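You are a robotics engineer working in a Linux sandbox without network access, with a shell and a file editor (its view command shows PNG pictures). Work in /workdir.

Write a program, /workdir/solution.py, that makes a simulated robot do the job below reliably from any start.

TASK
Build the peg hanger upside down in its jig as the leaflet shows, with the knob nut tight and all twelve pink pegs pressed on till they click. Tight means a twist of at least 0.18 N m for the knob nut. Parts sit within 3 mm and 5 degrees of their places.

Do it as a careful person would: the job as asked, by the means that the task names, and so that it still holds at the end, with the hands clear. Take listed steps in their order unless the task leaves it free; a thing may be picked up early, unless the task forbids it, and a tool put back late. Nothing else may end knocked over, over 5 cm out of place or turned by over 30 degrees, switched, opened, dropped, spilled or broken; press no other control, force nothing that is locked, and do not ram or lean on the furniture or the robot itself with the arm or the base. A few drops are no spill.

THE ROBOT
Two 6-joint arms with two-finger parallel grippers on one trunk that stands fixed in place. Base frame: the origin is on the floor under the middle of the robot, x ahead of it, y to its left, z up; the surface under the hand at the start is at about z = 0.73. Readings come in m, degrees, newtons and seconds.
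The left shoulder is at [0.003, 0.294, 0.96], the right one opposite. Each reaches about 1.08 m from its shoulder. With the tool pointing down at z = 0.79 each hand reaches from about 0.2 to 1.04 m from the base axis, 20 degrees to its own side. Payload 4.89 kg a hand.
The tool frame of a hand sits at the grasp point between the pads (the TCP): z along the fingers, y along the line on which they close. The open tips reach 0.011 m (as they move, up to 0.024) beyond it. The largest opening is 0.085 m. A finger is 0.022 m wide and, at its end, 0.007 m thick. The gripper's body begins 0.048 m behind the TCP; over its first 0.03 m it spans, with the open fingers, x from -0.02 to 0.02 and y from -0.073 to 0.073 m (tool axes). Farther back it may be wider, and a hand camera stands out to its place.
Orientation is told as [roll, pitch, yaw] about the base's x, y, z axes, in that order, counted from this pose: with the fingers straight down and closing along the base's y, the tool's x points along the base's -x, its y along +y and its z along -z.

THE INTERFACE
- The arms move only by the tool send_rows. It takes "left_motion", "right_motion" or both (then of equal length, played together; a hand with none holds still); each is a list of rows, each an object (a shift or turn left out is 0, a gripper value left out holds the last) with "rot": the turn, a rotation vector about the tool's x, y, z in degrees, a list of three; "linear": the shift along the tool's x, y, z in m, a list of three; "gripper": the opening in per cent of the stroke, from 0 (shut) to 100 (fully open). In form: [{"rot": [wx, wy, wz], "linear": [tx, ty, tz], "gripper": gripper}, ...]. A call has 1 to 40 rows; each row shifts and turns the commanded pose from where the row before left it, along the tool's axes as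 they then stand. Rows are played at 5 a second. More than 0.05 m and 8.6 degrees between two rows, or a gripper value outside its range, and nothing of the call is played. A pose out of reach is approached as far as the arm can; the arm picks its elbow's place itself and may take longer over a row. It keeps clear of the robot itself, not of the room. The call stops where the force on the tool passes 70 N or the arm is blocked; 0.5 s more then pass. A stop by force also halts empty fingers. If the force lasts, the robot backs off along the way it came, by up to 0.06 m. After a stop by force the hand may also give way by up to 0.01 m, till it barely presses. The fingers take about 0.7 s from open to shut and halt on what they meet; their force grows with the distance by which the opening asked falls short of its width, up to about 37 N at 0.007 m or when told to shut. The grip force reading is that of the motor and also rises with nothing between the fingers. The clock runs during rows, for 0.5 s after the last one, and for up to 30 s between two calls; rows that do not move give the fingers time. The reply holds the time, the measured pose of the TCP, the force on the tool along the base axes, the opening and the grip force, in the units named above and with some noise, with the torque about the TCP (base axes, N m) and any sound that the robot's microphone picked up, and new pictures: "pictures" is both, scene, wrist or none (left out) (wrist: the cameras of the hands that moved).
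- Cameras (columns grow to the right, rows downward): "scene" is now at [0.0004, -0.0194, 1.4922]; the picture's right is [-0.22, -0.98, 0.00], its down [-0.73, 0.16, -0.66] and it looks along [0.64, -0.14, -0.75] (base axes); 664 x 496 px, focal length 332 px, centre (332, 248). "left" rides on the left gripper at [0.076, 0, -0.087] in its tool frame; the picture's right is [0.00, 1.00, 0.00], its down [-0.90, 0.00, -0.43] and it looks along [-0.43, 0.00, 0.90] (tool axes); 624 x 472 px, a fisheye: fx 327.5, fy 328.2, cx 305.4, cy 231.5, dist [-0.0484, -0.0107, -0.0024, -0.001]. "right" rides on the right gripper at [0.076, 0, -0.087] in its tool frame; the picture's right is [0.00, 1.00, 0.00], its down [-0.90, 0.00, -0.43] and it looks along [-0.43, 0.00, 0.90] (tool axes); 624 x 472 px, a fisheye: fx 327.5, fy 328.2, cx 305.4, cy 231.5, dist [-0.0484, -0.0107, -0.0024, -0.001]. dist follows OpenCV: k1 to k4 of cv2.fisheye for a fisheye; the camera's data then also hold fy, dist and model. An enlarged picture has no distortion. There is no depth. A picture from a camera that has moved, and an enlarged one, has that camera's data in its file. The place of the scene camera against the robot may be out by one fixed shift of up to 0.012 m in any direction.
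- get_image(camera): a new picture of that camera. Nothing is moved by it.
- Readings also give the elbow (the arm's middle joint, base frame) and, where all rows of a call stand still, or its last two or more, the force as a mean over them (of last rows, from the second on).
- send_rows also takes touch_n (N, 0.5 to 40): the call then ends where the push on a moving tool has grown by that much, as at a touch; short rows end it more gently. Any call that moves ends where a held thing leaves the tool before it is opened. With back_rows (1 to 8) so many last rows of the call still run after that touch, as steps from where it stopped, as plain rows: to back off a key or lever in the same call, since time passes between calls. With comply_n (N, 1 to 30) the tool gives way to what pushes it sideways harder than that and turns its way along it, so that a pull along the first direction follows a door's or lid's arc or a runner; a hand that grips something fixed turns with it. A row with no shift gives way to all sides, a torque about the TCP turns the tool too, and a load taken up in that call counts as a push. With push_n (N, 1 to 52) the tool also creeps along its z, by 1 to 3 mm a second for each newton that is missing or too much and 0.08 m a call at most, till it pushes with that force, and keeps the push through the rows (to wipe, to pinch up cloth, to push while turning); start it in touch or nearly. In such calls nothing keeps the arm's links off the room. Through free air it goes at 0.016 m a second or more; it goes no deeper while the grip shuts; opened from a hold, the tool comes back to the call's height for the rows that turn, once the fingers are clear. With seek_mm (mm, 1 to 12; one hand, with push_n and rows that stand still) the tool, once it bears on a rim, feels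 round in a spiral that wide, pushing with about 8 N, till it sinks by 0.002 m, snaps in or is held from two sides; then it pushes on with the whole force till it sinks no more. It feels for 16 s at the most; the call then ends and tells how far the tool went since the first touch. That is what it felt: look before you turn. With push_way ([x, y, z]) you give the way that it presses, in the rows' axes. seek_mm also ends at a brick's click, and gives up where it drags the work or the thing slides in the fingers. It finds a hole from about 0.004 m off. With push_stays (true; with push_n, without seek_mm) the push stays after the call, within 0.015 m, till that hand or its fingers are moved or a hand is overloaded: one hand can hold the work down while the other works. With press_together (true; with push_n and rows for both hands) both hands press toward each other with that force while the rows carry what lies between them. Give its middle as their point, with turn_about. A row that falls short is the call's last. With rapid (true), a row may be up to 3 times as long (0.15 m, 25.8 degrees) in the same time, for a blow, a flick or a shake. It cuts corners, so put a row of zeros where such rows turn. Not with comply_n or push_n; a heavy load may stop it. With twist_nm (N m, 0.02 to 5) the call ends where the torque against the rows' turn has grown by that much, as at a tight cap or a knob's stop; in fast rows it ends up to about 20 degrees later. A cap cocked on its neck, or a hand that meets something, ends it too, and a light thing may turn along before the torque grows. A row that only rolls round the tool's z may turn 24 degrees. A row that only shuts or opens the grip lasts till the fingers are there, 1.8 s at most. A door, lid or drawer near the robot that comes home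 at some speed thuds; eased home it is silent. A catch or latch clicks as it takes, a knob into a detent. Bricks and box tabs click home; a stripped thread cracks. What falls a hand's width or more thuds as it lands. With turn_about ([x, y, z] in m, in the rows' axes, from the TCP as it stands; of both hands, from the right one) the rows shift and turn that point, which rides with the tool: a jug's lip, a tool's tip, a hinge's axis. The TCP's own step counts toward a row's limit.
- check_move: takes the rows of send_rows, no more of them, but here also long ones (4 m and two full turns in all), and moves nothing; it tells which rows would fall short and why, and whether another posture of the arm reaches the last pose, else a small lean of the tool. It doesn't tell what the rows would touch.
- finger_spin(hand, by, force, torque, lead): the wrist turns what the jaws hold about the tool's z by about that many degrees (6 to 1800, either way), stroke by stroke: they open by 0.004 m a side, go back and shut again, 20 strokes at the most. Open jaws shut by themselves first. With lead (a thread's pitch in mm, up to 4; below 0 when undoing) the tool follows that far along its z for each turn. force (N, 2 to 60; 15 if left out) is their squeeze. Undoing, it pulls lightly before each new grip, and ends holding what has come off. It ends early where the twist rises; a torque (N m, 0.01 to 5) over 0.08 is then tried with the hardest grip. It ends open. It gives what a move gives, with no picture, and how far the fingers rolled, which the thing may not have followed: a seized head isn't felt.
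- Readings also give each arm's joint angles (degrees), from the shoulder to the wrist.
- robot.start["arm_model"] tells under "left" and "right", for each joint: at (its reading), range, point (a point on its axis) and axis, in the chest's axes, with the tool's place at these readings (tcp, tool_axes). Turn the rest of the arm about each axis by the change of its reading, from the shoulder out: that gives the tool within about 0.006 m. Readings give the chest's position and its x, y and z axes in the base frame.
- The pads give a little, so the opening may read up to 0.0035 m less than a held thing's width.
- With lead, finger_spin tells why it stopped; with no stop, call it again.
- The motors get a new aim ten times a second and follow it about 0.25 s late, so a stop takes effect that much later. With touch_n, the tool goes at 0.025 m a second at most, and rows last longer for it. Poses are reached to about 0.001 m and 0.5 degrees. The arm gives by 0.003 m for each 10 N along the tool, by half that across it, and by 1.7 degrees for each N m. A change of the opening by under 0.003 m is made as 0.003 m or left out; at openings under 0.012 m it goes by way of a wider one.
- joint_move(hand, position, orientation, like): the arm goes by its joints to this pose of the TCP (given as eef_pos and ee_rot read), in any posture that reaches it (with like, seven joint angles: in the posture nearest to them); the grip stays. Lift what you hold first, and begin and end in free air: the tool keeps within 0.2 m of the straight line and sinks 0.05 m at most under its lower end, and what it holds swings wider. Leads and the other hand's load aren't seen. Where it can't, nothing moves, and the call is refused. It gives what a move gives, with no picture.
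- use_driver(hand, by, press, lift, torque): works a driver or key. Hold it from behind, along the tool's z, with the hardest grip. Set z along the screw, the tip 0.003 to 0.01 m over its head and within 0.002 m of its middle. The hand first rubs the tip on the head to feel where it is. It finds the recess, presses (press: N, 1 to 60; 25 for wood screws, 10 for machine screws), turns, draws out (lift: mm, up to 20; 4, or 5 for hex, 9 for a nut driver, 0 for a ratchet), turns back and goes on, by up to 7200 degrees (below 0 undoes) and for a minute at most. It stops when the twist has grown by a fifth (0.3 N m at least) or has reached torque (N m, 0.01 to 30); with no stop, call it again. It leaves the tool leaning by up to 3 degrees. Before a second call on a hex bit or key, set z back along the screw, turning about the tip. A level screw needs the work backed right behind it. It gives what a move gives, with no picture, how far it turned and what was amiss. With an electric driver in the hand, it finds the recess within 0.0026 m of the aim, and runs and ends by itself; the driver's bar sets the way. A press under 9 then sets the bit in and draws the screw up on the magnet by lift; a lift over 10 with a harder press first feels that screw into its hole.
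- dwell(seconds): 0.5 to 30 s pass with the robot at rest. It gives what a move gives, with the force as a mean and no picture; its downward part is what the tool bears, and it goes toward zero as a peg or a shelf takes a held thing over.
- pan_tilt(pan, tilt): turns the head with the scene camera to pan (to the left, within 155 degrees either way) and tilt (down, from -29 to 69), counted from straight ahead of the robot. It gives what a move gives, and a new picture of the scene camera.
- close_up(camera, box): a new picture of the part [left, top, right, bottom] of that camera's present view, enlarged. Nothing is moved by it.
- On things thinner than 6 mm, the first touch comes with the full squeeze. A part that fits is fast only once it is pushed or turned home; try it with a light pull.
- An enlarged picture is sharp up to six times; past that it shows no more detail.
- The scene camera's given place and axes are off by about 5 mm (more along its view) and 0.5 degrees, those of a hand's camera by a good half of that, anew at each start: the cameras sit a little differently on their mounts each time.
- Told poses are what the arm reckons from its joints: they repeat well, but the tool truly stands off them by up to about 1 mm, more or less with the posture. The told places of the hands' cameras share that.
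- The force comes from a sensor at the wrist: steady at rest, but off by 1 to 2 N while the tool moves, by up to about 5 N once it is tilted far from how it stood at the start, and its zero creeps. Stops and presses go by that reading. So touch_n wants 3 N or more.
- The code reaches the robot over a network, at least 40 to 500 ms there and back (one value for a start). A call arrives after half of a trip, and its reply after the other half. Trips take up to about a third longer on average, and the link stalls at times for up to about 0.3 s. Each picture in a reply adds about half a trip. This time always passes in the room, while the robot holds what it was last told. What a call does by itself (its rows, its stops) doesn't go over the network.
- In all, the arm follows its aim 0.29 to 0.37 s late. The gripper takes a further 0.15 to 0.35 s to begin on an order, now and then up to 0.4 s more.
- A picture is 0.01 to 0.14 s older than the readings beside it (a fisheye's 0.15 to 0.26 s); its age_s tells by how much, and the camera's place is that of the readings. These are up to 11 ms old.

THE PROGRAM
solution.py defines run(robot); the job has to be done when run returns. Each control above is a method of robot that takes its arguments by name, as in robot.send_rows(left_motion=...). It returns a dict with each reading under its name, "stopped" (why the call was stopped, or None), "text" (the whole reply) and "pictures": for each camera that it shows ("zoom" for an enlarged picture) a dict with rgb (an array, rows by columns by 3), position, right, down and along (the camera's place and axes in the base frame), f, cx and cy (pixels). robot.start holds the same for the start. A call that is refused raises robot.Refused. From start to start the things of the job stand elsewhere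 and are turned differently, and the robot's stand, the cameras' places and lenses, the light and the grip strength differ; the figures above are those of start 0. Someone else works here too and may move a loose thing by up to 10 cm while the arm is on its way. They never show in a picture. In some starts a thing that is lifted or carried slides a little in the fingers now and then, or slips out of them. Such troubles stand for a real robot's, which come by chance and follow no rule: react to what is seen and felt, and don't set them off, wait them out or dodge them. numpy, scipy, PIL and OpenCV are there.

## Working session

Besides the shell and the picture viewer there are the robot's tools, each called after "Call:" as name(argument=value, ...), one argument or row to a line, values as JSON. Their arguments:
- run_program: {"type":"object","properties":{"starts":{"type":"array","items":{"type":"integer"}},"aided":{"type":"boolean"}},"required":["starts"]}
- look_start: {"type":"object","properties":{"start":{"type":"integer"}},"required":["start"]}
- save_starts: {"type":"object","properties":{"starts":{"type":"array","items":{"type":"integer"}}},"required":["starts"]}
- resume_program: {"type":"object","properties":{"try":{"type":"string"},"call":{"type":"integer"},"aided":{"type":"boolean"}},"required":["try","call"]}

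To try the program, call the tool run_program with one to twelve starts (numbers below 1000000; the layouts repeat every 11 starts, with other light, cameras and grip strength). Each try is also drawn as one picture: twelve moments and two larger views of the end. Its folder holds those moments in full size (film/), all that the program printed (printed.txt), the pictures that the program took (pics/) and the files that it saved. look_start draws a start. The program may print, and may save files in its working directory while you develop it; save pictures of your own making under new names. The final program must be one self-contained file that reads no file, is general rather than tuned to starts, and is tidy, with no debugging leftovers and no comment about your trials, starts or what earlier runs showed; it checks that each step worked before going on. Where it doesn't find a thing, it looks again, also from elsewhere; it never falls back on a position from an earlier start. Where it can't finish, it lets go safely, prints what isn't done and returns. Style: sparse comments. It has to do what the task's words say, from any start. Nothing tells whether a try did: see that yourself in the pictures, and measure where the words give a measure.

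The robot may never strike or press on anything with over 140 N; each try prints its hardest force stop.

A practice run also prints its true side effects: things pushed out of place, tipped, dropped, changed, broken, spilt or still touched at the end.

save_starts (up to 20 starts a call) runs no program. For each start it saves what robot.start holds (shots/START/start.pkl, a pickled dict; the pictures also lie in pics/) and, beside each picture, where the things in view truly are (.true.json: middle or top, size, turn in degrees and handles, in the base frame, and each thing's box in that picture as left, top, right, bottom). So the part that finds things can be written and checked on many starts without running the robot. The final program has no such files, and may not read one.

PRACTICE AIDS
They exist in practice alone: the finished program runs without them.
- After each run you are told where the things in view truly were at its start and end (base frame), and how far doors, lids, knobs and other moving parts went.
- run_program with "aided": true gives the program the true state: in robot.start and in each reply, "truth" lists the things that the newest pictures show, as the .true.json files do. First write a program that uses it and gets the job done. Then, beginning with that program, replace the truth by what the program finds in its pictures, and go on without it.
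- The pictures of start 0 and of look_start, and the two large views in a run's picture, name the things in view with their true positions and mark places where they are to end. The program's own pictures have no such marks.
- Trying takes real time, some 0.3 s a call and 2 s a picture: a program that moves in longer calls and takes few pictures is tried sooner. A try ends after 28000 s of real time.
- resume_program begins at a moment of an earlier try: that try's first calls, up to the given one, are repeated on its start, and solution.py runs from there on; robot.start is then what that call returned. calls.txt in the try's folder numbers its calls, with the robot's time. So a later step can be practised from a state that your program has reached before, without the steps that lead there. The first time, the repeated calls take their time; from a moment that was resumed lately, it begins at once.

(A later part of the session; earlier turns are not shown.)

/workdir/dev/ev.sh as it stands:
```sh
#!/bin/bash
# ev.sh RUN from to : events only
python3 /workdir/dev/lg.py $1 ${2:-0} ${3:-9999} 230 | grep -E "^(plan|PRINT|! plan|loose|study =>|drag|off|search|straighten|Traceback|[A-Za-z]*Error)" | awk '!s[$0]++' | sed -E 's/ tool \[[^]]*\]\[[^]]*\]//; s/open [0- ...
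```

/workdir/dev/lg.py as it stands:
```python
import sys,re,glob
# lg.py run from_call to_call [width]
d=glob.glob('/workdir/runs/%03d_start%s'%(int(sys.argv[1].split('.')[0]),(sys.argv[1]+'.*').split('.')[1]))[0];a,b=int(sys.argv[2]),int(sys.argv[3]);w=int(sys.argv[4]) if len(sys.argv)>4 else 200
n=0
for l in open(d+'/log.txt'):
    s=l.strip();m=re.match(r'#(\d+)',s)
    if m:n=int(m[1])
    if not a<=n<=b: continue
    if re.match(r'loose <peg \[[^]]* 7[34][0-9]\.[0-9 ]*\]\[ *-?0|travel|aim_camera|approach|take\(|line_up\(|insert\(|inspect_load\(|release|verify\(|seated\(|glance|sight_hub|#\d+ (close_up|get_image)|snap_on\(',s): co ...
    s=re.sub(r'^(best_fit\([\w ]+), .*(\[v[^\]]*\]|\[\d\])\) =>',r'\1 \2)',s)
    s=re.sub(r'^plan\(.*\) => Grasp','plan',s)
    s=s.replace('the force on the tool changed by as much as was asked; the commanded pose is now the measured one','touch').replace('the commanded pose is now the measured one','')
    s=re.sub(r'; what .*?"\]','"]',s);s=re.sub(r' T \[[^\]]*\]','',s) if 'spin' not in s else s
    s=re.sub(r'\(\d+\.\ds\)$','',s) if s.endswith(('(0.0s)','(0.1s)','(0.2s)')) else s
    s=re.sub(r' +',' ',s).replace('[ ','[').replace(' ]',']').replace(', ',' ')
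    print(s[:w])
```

Call:
run_program(
  starts=[31,32,33,34,35,36,37,38,39,40,41],
)

```text
start 31: the program ran to its end; ended at 993 s after 368 calls; force stops 0; side effects: none; picture: runs/024_start31/film.png
truly, at the start (base frame, m): hanger arm middle [0.411, 0.06, 0.739], turned -9.0 degrees; hanger arm middle [0.404, 0.135, 0.739], turned 21.0 degrees; hanger arm middle [0.537, 0.234, 0.739], turned 6.0 degrees; hanger arm middle [0.581, 0.065, 0.739], turned 5.0 degrees; hanger arm middle [0.611, 0.117, 0.739], turned 7.0 degrees; hanger arm middle [0.641, 0.169, 0.739], turned -5.0 degrees; hub cover middle [0.412, -0.319, 0.738], turned -92.0 degrees; knob nut middle [0.43, -0.425, 0.738], turned -67.0 degrees; hanger peg middle [0.5, -0.343, 0.771], turned -90.0 degrees; hanger peg middle [0.5, -0.389, 0.771], turned -90.0 degrees; hanger peg middle [0.5, -0.435, 0.771], turned -90.0 degrees; hanger peg middle [0.5, -0.481, 0.771], turned -90.0 degrees; hanger peg middle [0.57, -0.343, 0.771], turned -90.0 degrees; hanger peg middle [0.57, -0.389, 0.771], turned -90.0 degrees; hanger peg middle [0.57, -0.435, 0.771], turned -90.0 degrees; hanger peg middle [0.57, -0.481, 0.771], turned -90.0 degrees
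truly, at the end (base frame, m): hanger arm middle [0.594, -0.183, 0.819], turned -29.0 degrees; hanger arm middle [0.594, -0.097, 0.819], turned 30.0 degrees; hanger arm middle [0.447, -0.097, 0.819], turned 150.0 degrees; hanger arm middle [0.52, -0.055, 0.819], turned 91.0 degrees; hanger arm middle [0.52, -0.225, 0.819], turned -90.0 degrees; hanger arm middle [0.447, -0.182, 0.819], turned -149.0 degrees; hub cover middle [0.521, -0.14, 0.83], turned -80.0 degrees; knob nut middle [0.52, -0.14, 0.847], turned -57.0 degrees; hanger peg middle [0.52, -0.052, 0.853], turned -90.0 degrees; hanger peg middle [0.597, -0.096, 0.853], turned 30.0 degrees; hanger peg middle [0.52, -0.002, 0.853], turned -90.0 degrees; hanger peg middle [0.64, -0.209, 0.853], turned -30.0 degrees; hanger peg middle [0.444, -0.096, 0.853], turned -29.0 degrees; hanger peg middle [0.597, -0.184, 0.853], turned -30.0 degrees; hanger peg middle [0.401, -0.071, 0.853], turned -30.0 degrees; hanger peg middle [0.401, -0.209, 0.853], turned 30.0 degrees
[367 983s] The hanger is built.
[368 992s] end, cpu 59

start 32: the program ran to its end; ended at 983 s after 372 calls; force stops 0; side effects: none; picture: runs/024_start32/film.png
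truly, at the start (base frame, m): hanger arm middle [0.417, 0.035, 0.739], turned -11.0 degrees; hanger arm middle [0.401, 0.113, 0.739], turned 20.0 degrees; hanger arm middle [0.419, 0.213, 0.739], turned -3.0 degrees; hanger arm middle [0.663, 0.038, 0.739], turned -21.0 degrees; hanger arm middle [0.632, 0.13, 0.739], turned 22.0 degrees; hanger arm middle [0.587, 0.218, 0.739], turned 29.0 degrees; hub cover middle [0.384, -0.388, 0.738], turned -79.0 degrees; knob nut middle [0.442, -0.495, 0.738], turned -62.0 degrees; hanger peg middle [0.5, -0.343, 0.771], turned -90.0 degrees; hanger peg middle [0.5, -0.389, 0.771], turned -90.0 degrees; hanger peg middle [0.5, -0.435, 0.771], turned -90.0 degrees; hanger peg middle [0.5, -0.481, 0.771], turned -90.0 degrees; hanger peg middle [0.57, -0.343, 0.771], turned -90.0 degrees; hanger peg middle [0.57, -0.389, 0.771], turned -90.0 degrees; hanger peg middle [0.57, -0.435, 0.771], turned -90.0 degrees; hanger peg middle [0.57, -0.481, 0.771], turned -90.0 degrees
truly, at the end (base frame, m): hanger arm middle [0.52, -0.055, 0.819], turned 91.0 degrees; hanger arm middle [0.594, -0.183, 0.819], turned -30.0 degrees; hanger arm middle [0.594, -0.098, 0.819], turned 30.0 degrees; hanger arm middle [0.52, -0.225, 0.819], turned -90.0 degrees; hanger arm middle [0.447, -0.182, 0.819], turned -149.0 degrees; hanger arm middle [0.447, -0.098, 0.819], turned 151.0 degrees; hub cover middle [0.52, -0.14, 0.83], turned -54.0 degrees; knob nut middle [0.52, -0.14, 0.847], turned -63.0 degrees; hanger peg middle [0.52, -0.052, 0.853], turned -89.0 degrees; hanger peg middle [0.597, -0.096, 0.853], turned 30.0 degrees; hanger peg middle [0.52, -0.002, 0.853], turned -90.0 degrees; hanger peg middle [0.64, -0.209, 0.853], turned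 -30.0 degrees; hanger peg middle [0.444, -0.096, 0.853], turned -29.0 degrees; hanger peg middle [0.597, -0.184, 0.853], turned -29.0 degrees; hanger peg middle [0.401, -0.072, 0.853], turned -29.0 degrees; hanger peg middle [0.401, -0.209, 0.853], turned 31.0 degrees
[371 975s] The hanger is built.
[372 982s] end, cpu 59

start 33: the program ran to its end; ended at 943 s after 394 calls; force stops 0; side effects: none; picture: runs/024_start33/film.png
truly, at the start (base frame, m): hanger arm middle [0.394, 0.041, 0.739], turned -21.0 degrees; hanger arm middle [0.423, 0.141, 0.739], turned -8.0 degrees; hanger arm middle [0.435, 0.232, 0.739], turned 15.0 degrees; hanger arm middle [0.573, 0.032, 0.739], turned 8.0 degrees; hanger arm middle [0.686, 0.133, 0.739], turned 23.0 degrees; hanger arm middle [0.641, 0.224, 0.739], turned 19.0 degrees; hub cover middle [0.371, -0.33, 0.738], turned -73.0 degrees; knob nut middle [0.374, -0.518, 0.738], turned -118.0 degrees; hanger peg middle [0.5, -0.343, 0.771], turned -90.0 degrees; hanger peg middle [0.5, -0.389, 0.771], turned -90.0 degrees; hanger peg middle [0.5, -0.435, 0.771], turned -90.0 degrees; hanger peg middle [0.5, -0.481, 0.771], turned -90.0 degrees; hanger peg middle [0.57, -0.343, 0.771], turned -90.0 degrees; hanger peg middle [0.57, -0.389, 0.771], turned -90.0 degrees; hanger peg middle [0.57, -0.435, 0.771], turned -90.0 degrees; hanger peg middle [0.57, -0.481, 0.771], turned -90.0 degrees
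truly, at the end (base frame, m): hanger arm middle [0.594, -0.183, 0.819], turned -30.0 degrees; hanger arm middle [0.52, -0.225, 0.819], turned -90.0 degrees; hanger arm middle [0.594, -0.098, 0.819], turned 30.0 degrees; hanger arm middle [0.52, -0.055, 0.819], turned 90.0 degrees; hanger arm middle [0.447, -0.182, 0.819], turned -150.0 degrees; hanger arm middle [0.447, -0.098, 0.819], turned 150.0 degrees; hub cover middle [0.52, -0.141, 0.83], turned -39.0 degrees; knob nut middle [0.52, -0.14, 0.847], turned -91.0 degrees; hanger peg middle [0.52, -0.052, 0.853], turned -90.0 degrees; hanger peg middle [0.597, -0.096, 0.853], turned 30.0 degrees; hanger peg middle [0.52, -0.002, 0.853], turned -90.0 degrees; hanger peg middle [0.401, -0.209, 0.853], turned 30.0 degrees; hanger peg middle [0.444, -0.096, 0.853], turned -30.0 degrees; hanger peg middle [0.597, -0.184, 0.853], turned -30.0 degrees; hanger peg middle [0.401, -0.071, 0.853], turned -29.0 degrees; hanger peg middle [0.64, -0.209, 0.853], turned 150.0 degrees
[48 117s] Trying again: the arm was not gripped.
[74 181s] Trying again: the arm slipped out of the fingers.
[393 936s] The hanger is built.
[394 942s] end, cpu 75

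start 34: the program ran to its end; ended at 972 s after 397 calls; force stops 0; side effects: none; picture: runs/024_start34/film.png
truly, at the start (base frame, m): hanger arm middle [0.393, 0.079, 0.739], turned -2.0 degrees; hanger arm middle [0.467, 0.023, 0.739], turned 5.0 degrees; hanger arm middle [0.436, 0.213, 0.739], turned 19.0 degrees; hanger arm middle [0.702, 0.051, 0.739], turned 21.0 degrees; hanger arm middle [0.588, 0.143, 0.739], turned 10.0 degrees; hanger arm middle [0.65, 0.223, 0.739], turned -29.0 degrees; hub cover middle [0.382, -0.293, 0.738], turned -86.0 degrees; knob nut middle [0.435, -0.49, 0.738], turned -67.0 degrees; hanger peg middle [0.5, -0.343, 0.771], turned -90.0 degrees; hanger peg middle [0.5, -0.389, 0.771], turned -90.0 degrees; hanger peg middle [0.5, -0.435, 0.771], turned -90.0 degrees; hanger peg middle [0.5, -0.481, 0.771], turned -90.0 degrees; hanger peg middle [0.57, -0.343, 0.771], turned -90.0 degrees; hanger peg middle [0.57, -0.389, 0.771], turned -90.0 degrees; hanger peg middle [0.57, -0.435, 0.771], turned -90.0 degrees; hanger peg middle [0.57, -0.481, 0.771], turned -90.0 degrees
truly, at the end (base frame, m): hanger arm middle [0.594, -0.183, 0.819], turned -29.0 degrees; hanger arm middle [0.52, -0.055, 0.819], turned 90.0 degrees; hanger arm middle [0.594, -0.097, 0.819], turned 30.0 degrees; hanger arm middle [0.52, -0.225, 0.819], turned -90.0 degrees; hanger arm middle [0.447, -0.182, 0.819], turned -149.0 degrees; hanger arm middle [0.446, -0.098, 0.819], turned 151.0 degrees; hub cover middle [0.521, -0.14, 0.83], turned -54.0 degrees; knob nut middle [0.52, -0.14, 0.847], turned -64.0 degrees; hanger peg middle [0.52, -0.052, 0.853], turned -90.0 degrees; hanger peg middle [0.597, -0.096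, 0.853], turned 30.0 degrees; hanger peg middle [0.52, -0.002, 0.853], turned -89.0 degrees; hanger peg middle [0.641, -0.209, 0.853], turned -30.0 degrees; hanger peg middle [0.444, -0.096, 0.853], turned -29.0 degrees; hanger peg middle [0.597, -0.184, 0.853], turned -30.0 degrees; hanger peg middle [0.4, -0.072, 0.853], turned -30.0 degrees; hanger peg middle [0.401, -0.209, 0.853], turned 30.0 degrees
[126 299s] Trying again: the arm slipped out of the fingers.
[396 965s] The hanger is built.
[397 972s] end, cpu 91

start 35: the program ran to its end; ended at 946 s after 398 calls; force stops 0; side effects: none; picture: runs/024_start35/film.png
truly, at the start (base frame, m): hanger arm middle [0.414, 0.019, 0.739], turned 3.0 degrees; hanger arm middle [0.429, 0.121, 0.739], turned -24.0 degrees; hanger arm middle [0.385, 0.214, 0.739], turned 8.0 degrees; hanger arm middle [0.662, 0.061, 0.739], turned 10.0 degrees; hanger arm middle [0.636, 0.106, 0.739], turned 0.0 degrees; hanger arm middle [0.614, 0.164, 0.739], turned 16.0 degrees; hub cover middle [0.383, -0.334, 0.738], turned -117.0 degrees; knob nut middle [0.43, -0.486, 0.738], turned -95.0 degrees; hanger peg middle [0.5, -0.343, 0.771], turned -90.0 degrees; hanger peg middle [0.5, -0.389, 0.771], turned -90.0 degrees; hanger peg middle [0.5, -0.435, 0.771], turned -90.0 degrees; hanger peg middle [0.5, -0.481, 0.771], turned -90.0 degrees; hanger peg middle [0.57, -0.343, 0.771], turned -90.0 degrees; hanger peg middle [0.57, -0.389, 0.771], turned -90.0 degrees; hanger peg middle [0.57, -0.435, 0.771], turned -90.0 degrees; hanger peg middle [0.57, -0.481, 0.771], turned -90.0 degrees
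truly, at the end (base frame, m): hanger arm middle [0.447, -0.097, 0.819], turned 150.0 degrees; hanger arm middle [0.447, -0.183, 0.819], turned -149.0 degrees; hanger arm middle [0.52, -0.055, 0.819], turned 90.0 degrees; hanger arm middle [0.52, -0.225, 0.819], turned -89.0 degrees; hanger arm middle [0.594, -0.183, 0.819], turned -29.0 degrees; hanger arm middle [0.594, -0.097, 0.819], turned 30.0 degrees; hub cover middle [0.521, -0.14, 0.83], turned -84.0 degrees; knob nut middle [0.52, -0.14, 0.847], turned -95.0 degrees; hanger peg middle [0.52, -0.052, 0.853], turned -90.0 degrees; hanger peg middle [0.597, -0.096, 0.853], turned 30.0 degrees; hanger peg middle [0.52, -0.002, 0.853], turned -90.0 degrees; hanger peg middle [0.64, -0.209, 0.853], turned -30.0 degrees; hanger peg middle [0.444, -0.096, 0.853], turned -30.0 degrees; hanger peg middle [0.597, -0.184, 0.853], turned -29.0 degrees; hanger peg middle [0.4, -0.071, 0.853], turned -29.0 degrees; hanger peg middle [0.401, -0.21, 0.853], turned 30.0 degrees
[136 296s] Trying again: the cover slipped out of the fingers.
[239 651s] Trying again: the peg slipped out of the fingers.
[397 940s] The hanger is built.
[398 946s] end, cpu 129

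start 36: the program ran to its end; ended at 1774 s after 705 calls; force stops 6, the hardest at 80 N; side effects: none; picture: runs/024_start36/film.png
truly, at the start (base frame, m): hanger arm middle [0.393, 0.046, 0.739], turned -6.0 degrees; hanger arm middle [0.406, 0.111, 0.739], turned 17.0 degrees; hanger arm middle [0.392, 0.2, 0.739], turned -3.0 degrees; hanger arm middle [0.668, 0.061, 0.739], turned 9.0 degrees; hanger arm middle [0.642, 0.15, 0.739], turned 3.0 degrees; hanger arm middle [0.568, 0.222, 0.739], turned 24.0 degrees; hub cover middle [0.402, -0.303, 0.738], turned -82.0 degrees; knob nut middle [0.34, -0.497, 0.738], turned -56.0 degrees; hanger peg middle [0.5, -0.343, 0.771], turned -90.0 degrees; hanger peg middle [0.5, -0.389, 0.771], turned -90.0 degrees; hanger peg middle [0.5, -0.435, 0.771], turned -90.0 degrees; hanger peg middle [0.5, -0.481, 0.771], turned -90.0 degrees; hanger peg middle [0.57, -0.343, 0.771], turned -90.0 degrees; hanger peg middle [0.57, -0.389, 0.771], turned -90.0 degrees; hanger peg middle [0.57, -0.435, 0.771], turned -90.0 degrees; hanger peg middle [0.57, -0.481, 0.771], turned -90.0 degrees
truly, at the end (base frame, m): hanger arm middle [0.594, -0.183, 0.819], turned -30.0 degrees; hanger arm middle [0.594, -0.098, 0.819], turned 31.0 degrees; hanger arm middle [0.52, -0.055, 0.819], turned 90.0 degrees; hanger arm middle [0.52, -0.225, 0.819], turned -90.0 degrees; hanger arm middle [0.447, -0.183, 0.819], turned -150.0 degrees; hanger arm middle [0.448, -0.098, 0.819], turned 150.0 degrees; hub cover middle [0.52, -0.14, 0.83], turned -44.0 degrees; knob nut middle [0.521, -0.14, 0.847], turned -37.0 degrees; hanger peg middle [0.52, -0.052, 0.853], turned -89.0 degrees; hanger peg middle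 [0.599, -0.095, 0.854], turned 33.0 degrees; hanger peg middle [0.52, -0.002, 0.853], turned -89.0 degrees; hanger peg middle [0.64, -0.071, 0.853], turned 30.0 degrees; hanger peg middle [0.445, -0.096, 0.853], turned -30.0 degrees; hanger peg middle [0.597, -0.184, 0.853], turned -30.0 degrees; hanger peg middle [0.52, -0.279, 0.853], turned 90.0 degrees; hanger peg middle [0.57, -0.481, 0.771], turned -90.0 degrees
[288 730s] Trying again: the peg slipped out of the fingers.
[297 748s] Trying again: the peg is not where it was.
[310 775s] Trying again: the peg was not gripped.
[324 809s] Trying again: the left hand did not get through.
[344 854s] Trying again: the peg was not gripped.
[359 894s] Trying again: the left hand did not get through.
[379 939s] Trying again: the peg was not gripped.
[380 942s] Trying again: the left hand did not get through.
[387 960s] Trying again: the peg was not gripped.
[395 980s] Trying again: the peg is not where it was.
[414 1023s] Trying again: the peg was not gripped.
[429 1063s] Trying again: the left hand did not get through.
[449 1108s] Trying again: the peg was not gripped.
[469 1158s] Trying again: the peg was not gripped.
[489 1207s] Trying again: the peg was not gripped.
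[498 1232s] Trying again: the peg is not where it was.
[512 1266s] Trying again: the left hand did not get through.
[527 1302s] Trying again: the left hand did not get through.
[547 1348s] Trying again: the peg was not gripped.
[588 1495s] Trying again: the peg did not go on.
[602 1528s] Trying again: the peg is not where it was.
solution.py:1539: UserWarning: Gimbal lock detected. Setting third angle to zero since it is not possible to uniquely determine all angles.
  if isinstance(x, Grasp): return 'Grasp(%s %s tool %s lean %.0f open %s aside %s -> %s %s)' % (x.hand.name, _fmt(x.part), _show(x.pose @ DOWN), lean_of(x.pose), x.opening, _fmt((x.exit[-1] - x.pose)[:3, 3]) if x.exit else None, 'seat' if x.seat else 'spot', _fmt(x.target))
solution.py:1589: UserWarning: Gimbal lock detected. Setting third angle to zero since it is not possible to uniquely determine all angles.
  head = '%s(%s)' % (name, ', '.join(_fmt(x) for x in shown[:3]))
[639 1619s] Trying again: the right hand did not get through.
[640 1622s] Trying again: the right hand did not get through.
[704 1768s] Not finished: too many tries with the peg failed. Left to do: fit 2 x peg.
[705 1774s] end, cpu 122

start 37: the program ran to its end; ended at 2092 s after 710 calls; force stops 0; side effects: none; picture: runs/024_start37/film.png
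truly, at the start (base frame, m): hanger arm middle [0.563, -0.023, 0.739], turned 0.0 degrees; hanger arm middle [0.463, 0.051, 0.739], turned 5.0 degrees; hanger arm middle [0.452, 0.184, 0.739], turned 1.0 degrees; hanger arm middle [0.727, 0.0, 0.739], turned 1.0 degrees; hanger arm middle [0.64, 0.064, 0.739], turned -5.0 degrees; hanger arm middle [0.609, 0.187, 0.739], turned 8.0 degrees; hub cover middle [0.452, -0.374, 0.738], turned -84.0 degrees; knob nut middle [0.441, -0.516, 0.738], turned -58.0 degrees; hanger peg middle [0.55, -0.393, 0.771], turned -90.0 degrees; hanger peg middle [0.55, -0.439, 0.771], turned -90.0 degrees; hanger peg middle [0.55, -0.485, 0.771], turned -90.0 degrees; hanger peg middle [0.55, -0.531, 0.771], turned -90.0 degrees; hanger peg middle [0.62, -0.393, 0.771], turned -90.0 degrees; hanger peg middle [0.62, -0.439, 0.771], turned -90.0 degrees; hanger peg middle [0.62, -0.485, 0.771], turned -90.0 degrees; hanger peg middle [0.62, -0.531, 0.771], turned -90.0 degrees
truly, at the end (base frame, m): hanger arm middle [0.497, -0.148, 0.819], turned 151.0 degrees; hanger arm middle [0.645, -0.147, 0.819], turned 30.0 degrees; hanger arm middle [0.57, -0.104, 0.819], turned 91.0 degrees; hanger arm middle [0.571, -0.275, 0.819], turned -90.0 degrees; hanger arm middle [0.645, -0.233, 0.819], turned -30.0 degrees; hanger arm middle [0.497, -0.232, 0.819], turned -150.0 degrees; hub cover middle [0.571, -0.19, 0.83], turned -74.0 degrees; knob nut middle [0.571, -0.19, 0.847], turned -34.0 degrees; hanger peg middle [0.57, -0.101, 0.853], turned -89.0 degrees; hanger peg middle [0.587, -0.364, 0.744], turned 97.0 degrees; hanger peg middle [0.647, -0.234, 0.853], turned -30.0 degrees; hanger peg middle [0.691, -0.121, 0.853],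 turned -150.0 degrees; hanger peg middle [0.494, -0.146, 0.853], turned -29.0 degrees; hanger peg middle [0.647, -0.146, 0.853], turned 30.0 degrees; hanger peg middle [0.569, -0.051, 0.853], turned -89.0 degrees; hanger peg middle [0.452, -0.259, 0.853], turned 30.0 degrees
[232 694s] Trying again: the peg slipped out of the fingers.
[445 1285s] Trying again: no way was found to take the peg.
[457 1320s] Trying again: no way was found to take the peg.
[469 1355s] Trying again: no way was found to take the peg.
[481 1391s] Trying again: no way was found to take the peg.
[493 1427s] Trying again: no way was found to take the peg.
[505 1463s] Trying again: no way was found to take the peg.
[517 1499s] Trying again: no way was found to take the peg.
[529 1534s] Trying again: no way was found to take the peg.
[541 1569s] Trying again: no way was found to take the peg.
[553 1604s] Trying again: no way was found to take the peg.
[565 1640s] Trying again: no way was found to take the peg.
[577 1676s] Trying again: no way was found to take the peg.
[589 1713s] Trying again: no way was found to take the peg.
[601 1749s] Trying again: no way was found to take the peg.
[613 1785s] Trying again: no way was found to take the peg.
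[625 1821s] Trying again: no way was found to take the peg.
[637 1857s] Trying again: no way was found to take the peg.
[649 1894s] Trying again: no way was found to take the peg.
[661 1930s] Trying again: no way was found to take the peg.
[673 1966s] Trying again: no way was found to take the peg.
[685 2002s] Trying again: no way was found to take the peg.
[697 2037s] Trying again: no way was found to take the peg.
[709 2072s] Trying again: no way was found to take the peg.
[709 2072s] Not finished: too many tries with the peg failed. Left to do: fit 1 x peg.
[710 2092s] end, cpu 481

start 38: the program ran to its end; ended at 1870 s after 719 calls; force stops 0; side effects: none; picture: runs/024_start38/film.png
truly, at the start (base frame, m): hanger arm middle [0.398, 0.006, 0.739], turned 14.0 degrees; hanger arm middle [0.422, 0.081, 0.739], turned -5.0 degrees; hanger arm middle [0.403, 0.166, 0.739], turned -31.0 degrees; hanger arm middle [0.659, 0.045, 0.739], turned 24.0 degrees; hanger arm middle [0.685, 0.133, 0.739], turned -1.0 degrees; hanger arm middle [0.569, 0.202, 0.739], turned -8.0 degrees; hub cover middle [0.386, -0.36, 0.738], turned -97.0 degrees; knob nut middle [0.396, -0.451, 0.738], turned -82.0 degrees; hanger peg middle [0.5, -0.343, 0.771], turned -90.0 degrees; hanger peg middle [0.5, -0.389, 0.771], turned -90.0 degrees; hanger peg middle [0.5, -0.435, 0.771], turned -90.0 degrees; hanger peg middle [0.5, -0.481, 0.771], turned -90.0 degrees; hanger peg middle [0.57, -0.343, 0.771], turned -90.0 degrees; hanger peg middle [0.57, -0.389, 0.771], turned -90.0 degrees; hanger peg middle [0.57, -0.435, 0.771], turned -90.0 degrees; hanger peg middle [0.57, -0.481, 0.771], turned -90.0 degrees
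truly, at the end (base frame, m): hanger arm middle [0.52, -0.054, 0.819], turned 91.0 degrees; hanger arm middle [0.594, -0.183, 0.819], turned -29.0 degrees; hanger arm middle [0.594, -0.097, 0.819], turned 30.0 degrees; hanger arm middle [0.52, -0.225, 0.819], turned -89.0 degrees; hanger arm middle [0.447, -0.182, 0.819], turned -149.0 degrees; hanger arm middle [0.447, -0.098, 0.819], turned 151.0 degrees; hub cover middle [0.52, -0.14, 0.83], turned -96.0 degrees; knob nut middle [0.52, -0.14, 0.847], turned -54.0 degrees; hanger peg middle [0.52, -0.051, 0.853], turned -90.0 degrees; hanger peg middle [0.387, -0.36, 0.738], turned 180.0 degrees; hanger peg middle [0.52, -0.228, 0.853], turned -90.0 degrees; hanger peg middle [0.64, -0.071, 0.853], turned 30.0 degrees; hanger peg middle [0.445, -0.096, 0.853], turned -29.0 degrees; hanger peg middle [0.597, -0.096, 0.853], turned 30.0 degrees; hanger peg middle [0.52, -0.001, 0.853], turned -89.0 degrees; hanger peg middle [0.402, -0.209, 0.853], turned -150.0 degrees
[74 187s] Trying again: the arm was not gripped.
[238 671s] Trying again: the peg slipped out of the fingers.
[252 704s] Trying again: the peg slipped out of the fingers.
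[383 985s] Trying again: no way was found to take the peg.
solution.py:1539: UserWarning: Gimbal lock detected. Setting third angle to zero since it is not possible to uniquely determine all angles.
  if isinstance(x, Grasp): return 'Grasp(%s %s tool %s lean %.0f open %s aside %s -> %s %s)' % (x.hand.name, _fmt(x.part), _show(x.pose @ DOWN), lean_of(x.pose), x.opening, _fmt((x.exit[-1] - x.pose)[:3, 3]) if x.exit else None, 'seat' if x.seat else 'spot', _fmt(x.target))
solution.py:1589: UserWarning: Gimbal lock detected. Setting third angle to zero since it is not possible to uniquely determine all angles.
  head = '%s(%s)' % (name, ', '.join(_fmt(x) for x in shown[:3]))
[433 1109s] Trying again: the left hand did not get through.
[448 1149s] Trying again: the left hand did not get through.
[463 1189s] Trying again: the left hand did not get through.
[478 1228s] Trying again: the left hand did not get through.
[493 1268s] Trying again: the left hand did not get through.
[508 1308s] Trying again: the left hand did not get through.
[523 1348s] Trying again: the left hand did not get through.
[538 1387s] Trying again: the left hand did not get through.
[553 1427s] Trying again: the left hand did not get through.
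[568 1466s] Trying again: the left hand did not get through.
[583 1506s] Trying again: the left hand did not get through.
[598 1546s] Trying again: the left hand did not get through.
[613 1586s] Trying again: the left hand did not get through.
[628 1626s] Trying again: the left hand did not get through.
[643 1666s] Trying again: the left hand did not get through.
[658 1705s] Trying again: the left hand did not get through.
[673 1745s] Trying again: the left hand did not get through.
[688 1785s] Trying again: the left hand did not get through.
[703 1824s] Trying again: the left hand did not get through.
[718 1864s] Trying again: the left hand did not get through.
[718 1864s] Not finished: too many tries with the peg failed. Left to do: fit 1 x peg.
[719 1870s] end, cpu 109

start 39: the program ran to its end; ended at 875 s after 367 calls; force stops 0; side effects: none; picture: runs/024_start39/film.png
truly, at the start (base frame, m): hanger arm middle [0.385, -0.01, 0.739], turned -4.0 degrees; hanger arm middle [0.379, 0.076, 0.739], turned 15.0 degrees; hanger arm middle [0.426, 0.226, 0.739], turned 10.0 degrees; hanger arm middle [0.686, 0.026, 0.739], turned -7.0 degrees; hanger arm middle [0.551, 0.096, 0.739], turned -10.0 degrees; hanger arm middle [0.685, 0.15, 0.739], turned -7.0 degrees; hub cover middle [0.369, -0.344, 0.738], turned -88.0 degrees; knob nut middle [0.376, -0.457, 0.738], turned -114.0 degrees; hanger peg middle [0.5, -0.343, 0.771], turned -90.0 degrees; hanger peg middle [0.5, -0.389, 0.771], turned -90.0 degrees; hanger peg middle [0.5, -0.435, 0.771], turned -90.0 degrees; hanger peg middle [0.5, -0.481, 0.771], turned -90.0 degrees; hanger peg middle [0.57, -0.343, 0.771], turned -90.0 degrees; hanger peg middle [0.57, -0.389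, 0.771], turned -90.0 degrees; hanger peg middle [0.57, -0.435, 0.771], turned -90.0 degrees; hanger peg middle [0.57, -0.481, 0.771], turned -90.0 degrees
truly, at the end (base frame, m): hanger arm middle [0.446, -0.098, 0.819], turned 151.0 degrees; hanger arm middle [0.594, -0.098, 0.819], turned 30.0 degrees; hanger arm middle [0.52, -0.056, 0.819], turned 90.0 degrees; hanger arm middle [0.52, -0.225, 0.819], turned -90.0 degrees; hanger arm middle [0.594, -0.183, 0.819], turned -29.0 degrees; hanger arm middle [0.447, -0.183, 0.819], turned -150.0 degrees; hub cover middle [0.52, -0.14, 0.83], turned -50.0 degrees; knob nut middle [0.52, -0.14, 0.847], turned -90.0 degrees; hanger peg middle [0.52, -0.053, 0.853], turned -89.0 degrees; hanger peg middle [0.597, -0.097, 0.853], turned 30.0 degrees; hanger peg middle [0.52, -0.003, 0.853], turned -89.0 degrees; hanger peg middle [0.641, -0.209, 0.853], turned -30.0 degrees; hanger peg middle [0.444, -0.096, 0.853], turned -29.0 degrees; hanger peg middle [0.597, -0.185, 0.853], turned -30.0 degrees; hanger peg middle [0.4, -0.072, 0.853], turned -30.0 degrees; hanger peg middle [0.401, -0.21, 0.853], turned 30.0 degrees
[366 868s] The hanger is built.
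[367 874s] end, cpu 62

start 40: the program ran to its end; ended at 936 s after 370 calls; force stops 0; side effects: none; picture: runs/024_start40/film.png
truly, at the start (base frame, m): hanger arm middle [0.409, 0.059, 0.739], turned 1.0 degrees; hanger arm middle [0.403, 0.142, 0.739], turned -1.0 degrees; hanger arm middle [0.397, 0.194, 0.739], turned -1.0 degrees; hanger arm middle [0.567, 0.068, 0.739], turned -13.0 degrees; hanger arm middle [0.611, 0.129, 0.739], turned 7.0 degrees; hanger arm middle [0.556, 0.201, 0.739], turned -24.0 degrees; hub cover middle [0.419, -0.309, 0.738], turned -99.0 degrees; knob nut middle [0.339, -0.472, 0.738], turned -88.0 degrees; hanger peg middle [0.5, -0.343, 0.771], turned -90.0 degrees; hanger peg middle [0.5, -0.389, 0.771], turned -90.0 degrees; hanger peg middle [0.5, -0.435, 0.771], turned -90.0 degrees; hanger peg middle [0.5, -0.481, 0.771], turned -90.0 degrees; hanger peg middle [0.57, -0.343, 0.771], turned -90.0 degrees; hanger peg middle [0.57, -0.389, 0.771], turned -90.0 degrees; hanger peg middle [0.57, -0.435, 0.771], turned -90.0 degrees; hanger peg middle [0.57, -0.481, 0.771], turned -90.0 degrees
truly, at the end (base frame, m): hanger arm middle [0.594, -0.183, 0.819], turned -29.0 degrees; hanger arm middle [0.594, -0.098, 0.819], turned 30.0 degrees; hanger arm middle [0.52, -0.055, 0.819], turned 90.0 degrees; hanger arm middle [0.447, -0.098, 0.819], turned 150.0 degrees; hanger arm middle [0.52, -0.225, 0.819], turned -90.0 degrees; hanger arm middle [0.447, -0.183, 0.819], turned -149.0 degrees; hub cover middle [0.521, -0.14, 0.83], turned -81.0 degrees; knob nut middle [0.52, -0.14, 0.847], turned -60.0 degrees; hanger peg middle [0.52, -0.052, 0.853], turned -89.0 degrees; hanger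 peg middle [0.596, -0.097, 0.853], turned 31.0 degrees; hanger peg middle [0.52, -0.002, 0.853], turned -89.0 degrees; hanger peg middle [0.64, -0.209, 0.853], turned -29.0 degrees; hanger peg middle [0.444, -0.096, 0.853], turned -29.0 degrees; hanger peg middle [0.596, -0.184, 0.853], turned -29.0 degrees; hanger peg middle [0.401, -0.072, 0.853], turned -29.0 degrees; hanger peg middle [0.401, -0.21, 0.853], turned 30.0 degrees
[369 928s] The hanger is built.
[370 936s] end, cpu 58

start 41: the program ran to its end; ended at 958 s after 373 calls; force stops 0; side effects: none; picture: runs/024_start41/film.png
truly, at the start (base frame, m): hanger arm middle [0.381, 0.047, 0.739], turned 11.0 degrees; hanger arm middle [0.386, 0.141, 0.739], turned 6.0 degrees; hanger arm middle [0.466, 0.231, 0.739], turned -2.0 degrees; hanger arm middle [0.653, 0.064, 0.739], turned 19.0 degrees; hanger arm middle [0.599, 0.144, 0.739], turned 12.0 degrees; hanger arm middle [0.631, 0.197, 0.739], turned 2.0 degrees; hub cover middle [0.392, -0.357, 0.738], turned -86.0 degrees; knob nut middle [0.386, -0.491, 0.738], turned -87.0 degrees; hanger peg middle [0.5, -0.343, 0.771], turned -90.0 degrees; hanger peg middle [0.5, -0.389, 0.771], turned -90.0 degrees; hanger peg middle [0.5, -0.435, 0.771], turned -90.0 degrees; hanger peg middle [0.5, -0.481, 0.771], turned -90.0 degrees; hanger peg middle [0.57, -0.343, 0.771], turned -90.0 degrees; hanger peg middle [0.57, -0.389, 0.771], turned -90.0 degrees; hanger peg middle [0.57, -0.435, 0.771], turned -90.0 degrees; hanger peg middle [0.57, -0.481, 0.771], turned -90.0 degrees
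truly, at the end (base frame, m): hanger arm middle [0.594, -0.183, 0.819], turned -29.0 degrees; hanger arm middle [0.594, -0.098, 0.819], turned 30.0 degrees; hanger arm middle [0.52, -0.055, 0.819], turned 90.0 degrees; hanger arm middle [0.52, -0.225, 0.819], turned -89.0 degrees; hanger arm middle [0.447, -0.183, 0.819], turned -149.0 degrees; hanger arm middle [0.446, -0.097, 0.819], turned 151.0 degrees; hub cover middle [0.52, -0.14, 0.83], turned -51.0 degrees; knob nut middle [0.52, -0.14, 0.847], turned -61.0 degrees; hanger peg middle [0.52, -0.052, 0.853], turned -89.0 degrees; hanger peg middle [0.596, -0.096, 0.853], turned 30.0 degrees; hanger peg middle [0.52, -0.002, 0.853], turned -90.0 degrees; hanger peg middle [0.64, -0.209, 0.853], turned -29.0 degrees; hanger peg middle [0.444, -0.096, 0.853], turned -30.0 degrees; hanger peg middle [0.597, -0.184, 0.853], turned -30.0 degrees; hanger peg middle [0.4, -0.071, 0.853], turned -30.0 degrees; hanger peg middle [0.401, -0.21, 0.853], turned 30.0 degrees
[372 949s] The hanger is built.
[373 958s] end, cpu 61
```

```bash
cd /workdir; for r in "35 236 239" "36 285 288" "37 229 232" "38 235 238" "38 249 252" "35 133 136" "33 72 74" "34 124 126"; do set -- $r; echo "== $1"; python3 dev/lg.py 24.$1 $2 $3 150 | grep "^#" | tail -2; done; echo; python3 dev/lg.py 24.38 425 434 330 | grep -E "^#|^plan" | tail -6; dev/ev.sh 24.38 239 425 | grep -vE "seat|^off|study" | head -20
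```

```text
== 35
#238 r 3 t 648.3 [0.5001 -0.3889 0.8032] [0.0 0.2 -90.6] F [0.1 -0.1 -0.1] w 0.0121 34.6
#239 r 21 t 650.8 [0.5346 -0.2852 0.8851] [-0.2 0.3 -48.1] F [0.4 0.0 0.3] w 0.0 28.4 STOP ['heard: thud' 'stopped in row 9 (right hand): the held thi
== 36
#287 r 3 t 727.0 [0.5703 -0.4341 0.8049] [0.2 -9.9 -89.6] F [-0.2 0.0 -0.3] w 0.012 35.1
#288 r 19 t 729.7 [0.4773 -0.2338 0.9461] [0.2 -8.9 -56.9] F [-0.3 -0.3 -0.3] w 0.0 28.1 STOP ['heard: thud' 'stopped in row 11 (right hand): the held
== 37
#231 r 3 t 691.4 [0.55 -0.4394 0.8034] [0.3 0.1 -89.6] F [0.9 -0.2 0.1] w 0.0122 33.4
#232 r 21 t 694.2 [0.5889 -0.3212 0.8859] [-0.2 -0.1 -41.7] F [0.4 -0.5 0.1] w 0.0 26.8 STOP ['heard: thud' 'stopped in row 10 (right hand): the held 
== 38
#237 r 3 t 668.9 [0.4999 -0.3891 0.8039] [0.1 -0.2 -90.2] F [0.1 -0.3 0.1] w 0.012 33.8
#238 r 21 t 671.0 [0.521 -0.3246 0.887] [-0.1 -0.1 -63.6] F [-0.3 -0.6 1.0] w 0.0 27.4 STOP ['heard: thud' 'stopped in row 7 (right hand): the held th
== 38
#251 r 3 t 702.2 [0.5062 -0.3729 0.8037] [0.0 0.1 -82.5] F [-0.6 0.1 0.1] w 0.012 33.8
#252 r 20 t 704.5 [0.5364 -0.2829 0.8847] [-0.4 0.1 -46.1] F [-0.5 -0.3 0.5] w 0.0 27.3 STOP ['stopped in row 8 (right hand): the held thing left the 
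== 35
#135 r 3 t 294.4 [0.3824 -0.3332 0.7806] [0.2 0.0 -1.3] F [0.4 -0.1 -0.1] w 0.0295 34.8
#136 r 12 t 296.0 [0.4173 -0.2837 0.8965] [0.1 0.1 6.3] F [0.4 0.2 0.1] w 0.0 28.6 STOP ['heard: thud' 'stopped in row 5 (right hand): the held thing 
== 33
#73 l 3 t 178.7 [0.4225 0.141 0.7773] [-0.4 0.1 -8.6] F [0.1 -0.4 -0.1] w 0.016 35.7
#74 l 17 t 180.8 [0.4526 0.0287 0.8988] [0.0 0.3 -33.3] F [0.3 0.0 0.8] w 0.0 28.7 STOP ['heard: thud' 'stopped in row 8 (left hand): the held thing l
== 34
#125 l 3 t 297.3 [0.3919 0.0784 0.7767] [0.1 -0.1 0.0] F [-0.5 0.4 -0.4] w 0.016 29.4
#126 l 17 t 298.8 [0.3975 0.072 0.8629] [0.0 0.2 4.1] F [-0.3 0.2 0.6] w 0.0 21.9 STOP ['stopped in row 4 (left hand): the held thing left the tool; '

#428 r 10 t 1093.6 [0.4058 -0.3952 0.8585] [7.7 -8.2 30.3] F [-1.12 -0.16 0.31] w 0.022 0.0
#430 r 8 t 1096.5 [0.4883 -0.3759 0.8382] [20.7 10.7 36.3] F [-1.48 -0.45 0.71] w 0.022 0.1
plan(left <peg [417.9 -359.8 738.][-160.3 88.9 19.5]> tool [377.2 -359.7 754.][0.5 -46. -0.6] lean 46 open 0.030000000000000002 aside [0. 0. 22.] -> spot [396.5 -450.9 729.6][0. 0. 0.]) 
#432 r 18 t 1102.5 [0.42 -0.4001 1.1291] [0.1 0.2 -0.1] F [-0.2 0.1 0.63] w 0.022 0.0
#433 l 31 t 1108.9 [0.3763 -0.3606 0.9679] [0.5 -45.9 -0.3] F [-1.1 0.7 -0.5] w 0.03 0.1 ['left hand out of reach approached as far as the arm can: row 26 (row 26: the arm would meet the other arm; short by 0.034 m and 0.0 degrees)']
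#434 l 28 t 1115.4 [0.4238 0.3991 1.1314] [0.1 0.2 -0.5] F [-0.67 0.12 0.28] w 0.03 0.0
PRINT Trying again: the peg slipped out of the fingers.
plan(right <peg [467.2 -302.4 736.2][0. -0. 12.2]> lean 0 aside [-15.4 -47.6 9.] -> spot [451.8 -350. 736.2][0. -0. 12.2]) 
! plan Setback('no way was found to take the peg')
PRINT Trying again: no way was found to take the peg.
loose <peg [469.4 -318.3 737.6][-86.5 87.6 15.3]>
plan(right <peg [469.4 -317.9 737.9][-126.2 88.2 -23.3]> lean 30 aside [-18.1 -46.6 9.] -> spot [451.2 -364.5 737.9][-126.2 88.2 -23.3]) 
plan(right <peg [469.5 -318.2 738.2][-128.6 88.4 -25.7]> lean 30 aside [-18.1 -46.6 9.] -> spot [451.5 -364.8 738.2][-128.6 88.4 -25.7]) 
drag(Grasp(right <peg [469.5 -318.2 738.2][-128.6 88.4 -25.7]> lean 30 aside [-18.1 -46.6 9.] -> spot [451.5 -364.8 738.2][-128.6 88.4 -25.7]))
plan(right <peg [451.8 -362.3 738.2][-153.4 88.7 -51.2]> lean 1 aside [0. 0. 22.] -> spot [418.1 -360.1 737.6][-180. 90. 0.]) (0.4s)
plan(right <peg [451.9 -362.7 737.8][-151.6 88.8 -49.5]> lean 1 aside [0. 0. 22.] -> spot [418.1 -360.1 737.6][-180. 90. 0.]) (0.4s)
```

```bash
cd /workdir && dev/ev.sh 24.36 288 705 | grep -vE "^off|^study|PRINT" | head -24; python3 dev/lg.py 24.36 288 705 260 | grep STOP | grep -v "changed by as much" | cut -c1-250; dev/ev.sh 24.37 232 260 | head -5
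```

```text
plan(right <peg [467.7 -352.1 739.][-0. 0. -12.5]> lean 0 aside [0. 0. 22.] -> seat [639.9 -71.2 822.][0. 0. 30.1]) 
plan(right <peg [463.9 -352.3 735.1][-0. -0. -22.5]> lean 0 aside [0. 0. 22.] -> seat [639.9 -71.2 822.][0. 0. 30.1]) 
plan(right <peg [456.3 -352.3 735.1][-0.3 -0. -22.8]> lean 0 aside [0. 0. 22.] -> seat [639.9 -71.2 822.][0. 0. 30.1]) 
loose <peg [482.1 -360.1 748.8][-172.3 75.9 -6.]>
plan(left <peg [483.1 -359.7 748.2][-179. 75.6 -12.8]> lean 46 aside [0. 0. 22.] -> spot [340. -496.4 730.][0. 0. -30.]) 
loose <peg [483.1 -359.7 748.2][-179. 75.6 -12.8]>
plan(left <peg [483.1 -359.6 748.][-179.6 75.1 -13.5]> lean 46 aside [0. 0. 22.] -> spot [340. -496.4 730.][0. 0. -30.]) 
plan(left <peg [484.1 -359.7 748.4][-179.6 75.2 -13.4]> lean 46 aside [0. 0. 22.] -> spot [340. -496.4 730.][0. 0. -90.]) 
loose <peg [482.3 -360. 748.8][-171.5 75.8 -5.1]>
plan(left <peg [483. -359.6 748.2][-176. 75.3 -9.9]> lean 46 aside [0. 0. 22.] -> spot [340. -496.4 730.][0. 0. -30.]) 
loose <peg [483. -359.6 748.2][-176. 75.3 -9.9]>
plan(left <peg [483.1 -359.8 748.][179.4 75.8 -14.4]> lean 46 aside [0. 0. 22.] -> spot [340. -496.4 730.][0. 0. -30.]) 
plan(left <peg [483.9 -359.5 748.5][179.4 75.8 -14.5]> lean 46 aside [0. 0. 22.] -> spot [340. -496.4 730.][0. 0. -90.]) 
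plan(right <peg [639.4 -435. 740.3][0. 0. -88.2]> lean 10 aside [0. 0. 22.] -> seat [401.2 -70.4 822.][0. 0. -30.]) 
plan(right <peg [640.4 -435.4 740.2][0.3 -0.1 -89.8]> lean 10 aside [0. 0. 22.] -> seat [401.2 -70.4 822.][0. 0. -30.]) 
plan(right <peg [471.9 -355.6 735.5][0. 0. -44.2]> lean 0 aside [0. 0. 22.] -> seat [639.9 -71.2 822.][0. 0. 30.1]) 
loose <peg [482.4 -359.5 748.][-177.5 76.8 -10.8]>
plan(left <peg [483.1 -359.6 747.9][179.5 76. -14.2]> lean 46 aside [0. 0. 22.] -> spot [340. -496.4 730.][0. 0. -30.]) 
plan(left <peg [483.9 -359.4 748.3][179.5 76. -14.4]> lean 46 aside [0. 0. 22.] -> spot [340. -496.4 730.][0. 0. -90.]) 
loose <peg [482.4 -360. 748.6][-169.3 75.8 -3.3]>
plan(left <peg [483.2 -359.6 748.3][-179.6 75.6 -13.4]> lean 46 aside [0. 0. 22.] -> spot [340. -496.4 730.][0. 0. -30.]) 
loose <peg [483.2 -359.6 748.3][-179.6 75.6 -13.4]>
plan(left <peg [483.1 -359.5 747.9][-179.3 75.3 -13.1]> lean 46 aside [0. 0. 22.] -> spot [340. -496.4 730.][0. 0. -30.]) 
plan(left <peg [484.1 -359.7 748.4][-179.3 75.4 -13.2]> lean 46 aside [0. 0. 22.] -> spot [340. -496.4 730.][0. 0. -90.]) 
#288 r 19 t 729.7 [0.4773 -0.2338 0.9461] [0.2 -8.9 -56.9] F [-0.3 -0.3 -0.3] w 0.0 28.1 STOP ['heard: thud' 'stopped in row 11 (right hand): the held thing left the tool; '] {'heard': 'thud'}
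#324 l 30 t 809.1 [0.4412 -0.3316 1.127] [-1.7 -46.7 -15.4] F [-5.0 0.0 -4.6] w 0.03 0.6 STOP ['stopped in row 22 (left hand): the force on the tool passed its limit at 72 N (the readings are from after the stop) (hand on the other arm); ']
#359 l 30 t 894.0 [0.4415 -0.3311 1.129] [-0.4 -46.6 -16.1] F [-5.4 0.4 -4.3] w 0.03 0.1 STOP ['hardest press of base trunk or arm so far: 53 N' 'stopped in row 22 (right hand): the force on the tool passed its limit at 76 N (the readings are from af
#380 l 31 t 941.5 [0.4446 -0.3403 1.103] [3.5 -45.9 -17.2] F [-2.3 -2.6 -1.0] w 0.03 0.1 STOP ['hardest press of base trunk or arm so far: 53 N' 'stopped in row 11 (right hand): the force on the tool passed its limit at 70 N (the readings are from af
#429 l 30 t 1063.3 [0.4408 -0.3309 1.1272] [-2.1 -46.7 -14.6] F [-5.5 -0.7 -6.3] w 0.03 0.5 STOP ['hardest press of base trunk or arm so far: 59 N' 'stopped in row 22 (right hand): the force on the tool passed its limit at 77 N (the readings are from
#512 l 30 t 1265.8 [0.4424 -0.3296 1.1298] [-2.7 -47.2 -14.6] F [-4.5 0.6 -1.7] w 0.0244 0.2 STOP ['hardest press of base trunk or arm so far: 59 N' 'stopped in row 22 (left hand): the force on the tool passed its limit at 78 N (the readings are from
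#527 l 31 t 1302.2 [0.4465 -0.3285 1.1404] [-3.2 -46.5 -13.9] F [-5.7 2.5 -2.6] w 0.0296 0.1 STOP ['hardest press of base trunk or arm so far: 59 N' 'stopped in row 22 (left hand): the force on the tool passed its limit at 80 N (the readings are from
#566 r 12 {'push_n': 48 'push_way': [-0.26 0.0 0.97] 'seek_mm': 3} t 1407.1 [0.6627 -0.0683 0.8445] [0.6 14.6 30.1] F [1.09 1.94 16.17] w 0.012 35.3 STOP ['the right tool went since the first touch: [0.0098 -0.0017 -0.0157]' 'hardest press of base tr
#639 r 19 t 1619.2 [0.5691 0.2069 0.8169] [-4.5 -41.7 93.6] F [-2.59 1.17 5.23] w 0.012 34.5 STOP ['the right forearm leant on something up to 68 N' 'hardest press of base trunk or arm so far: 67 N' 'stopped in row 18 (right hand): the arm was blocke
#640 r 5 t 1621.6 [0.5653 0.2063 0.8261] [-2.1 -45.6 91.6] F [-0.88 -0.01 -0.52] w 0.012 34.7 STOP ['the right forearm leant on something up to 69 N' 'hardest press of base trunk or arm so far: 69 N' 'stopped in row 5 (right hand): the arm was blocke
#643 r 15 {'touch_n': 4} t 1625.7 [0.571 0.2069 0.7943] [-0.9 -44.6 90.7] F [-1.8 -0.2 -1.5] w 0.012 35.2 STOP ['the right forearm leant on something up to 81 N' 'hardest press of base trunk or arm so far: 81 N' 'stopped in row 6 (right hand): the ar
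PRINT Trying again: the peg slipped out of the fingers.
loose <peg [601.9 -391.5 747.9][108.1 88. -6.6]>
study => 0.8264 (1.1s)
plan(right <peg [601.9 -391.4 747.8][140.5 89.1 25.9]> lean 0 aside [-4.1 49.8 9.] -> spot [597.9 -341.6 747.8][140.5 89.1 25.9]) 
drag(Grasp(right <peg [601.9 -391.4 747.8][140.5 89.1 25.9]> lean 0 aside [-4.1 49.8 9.] -> spot [597.9 -341.6 747.8][140.5 89.1 25.9]))
```

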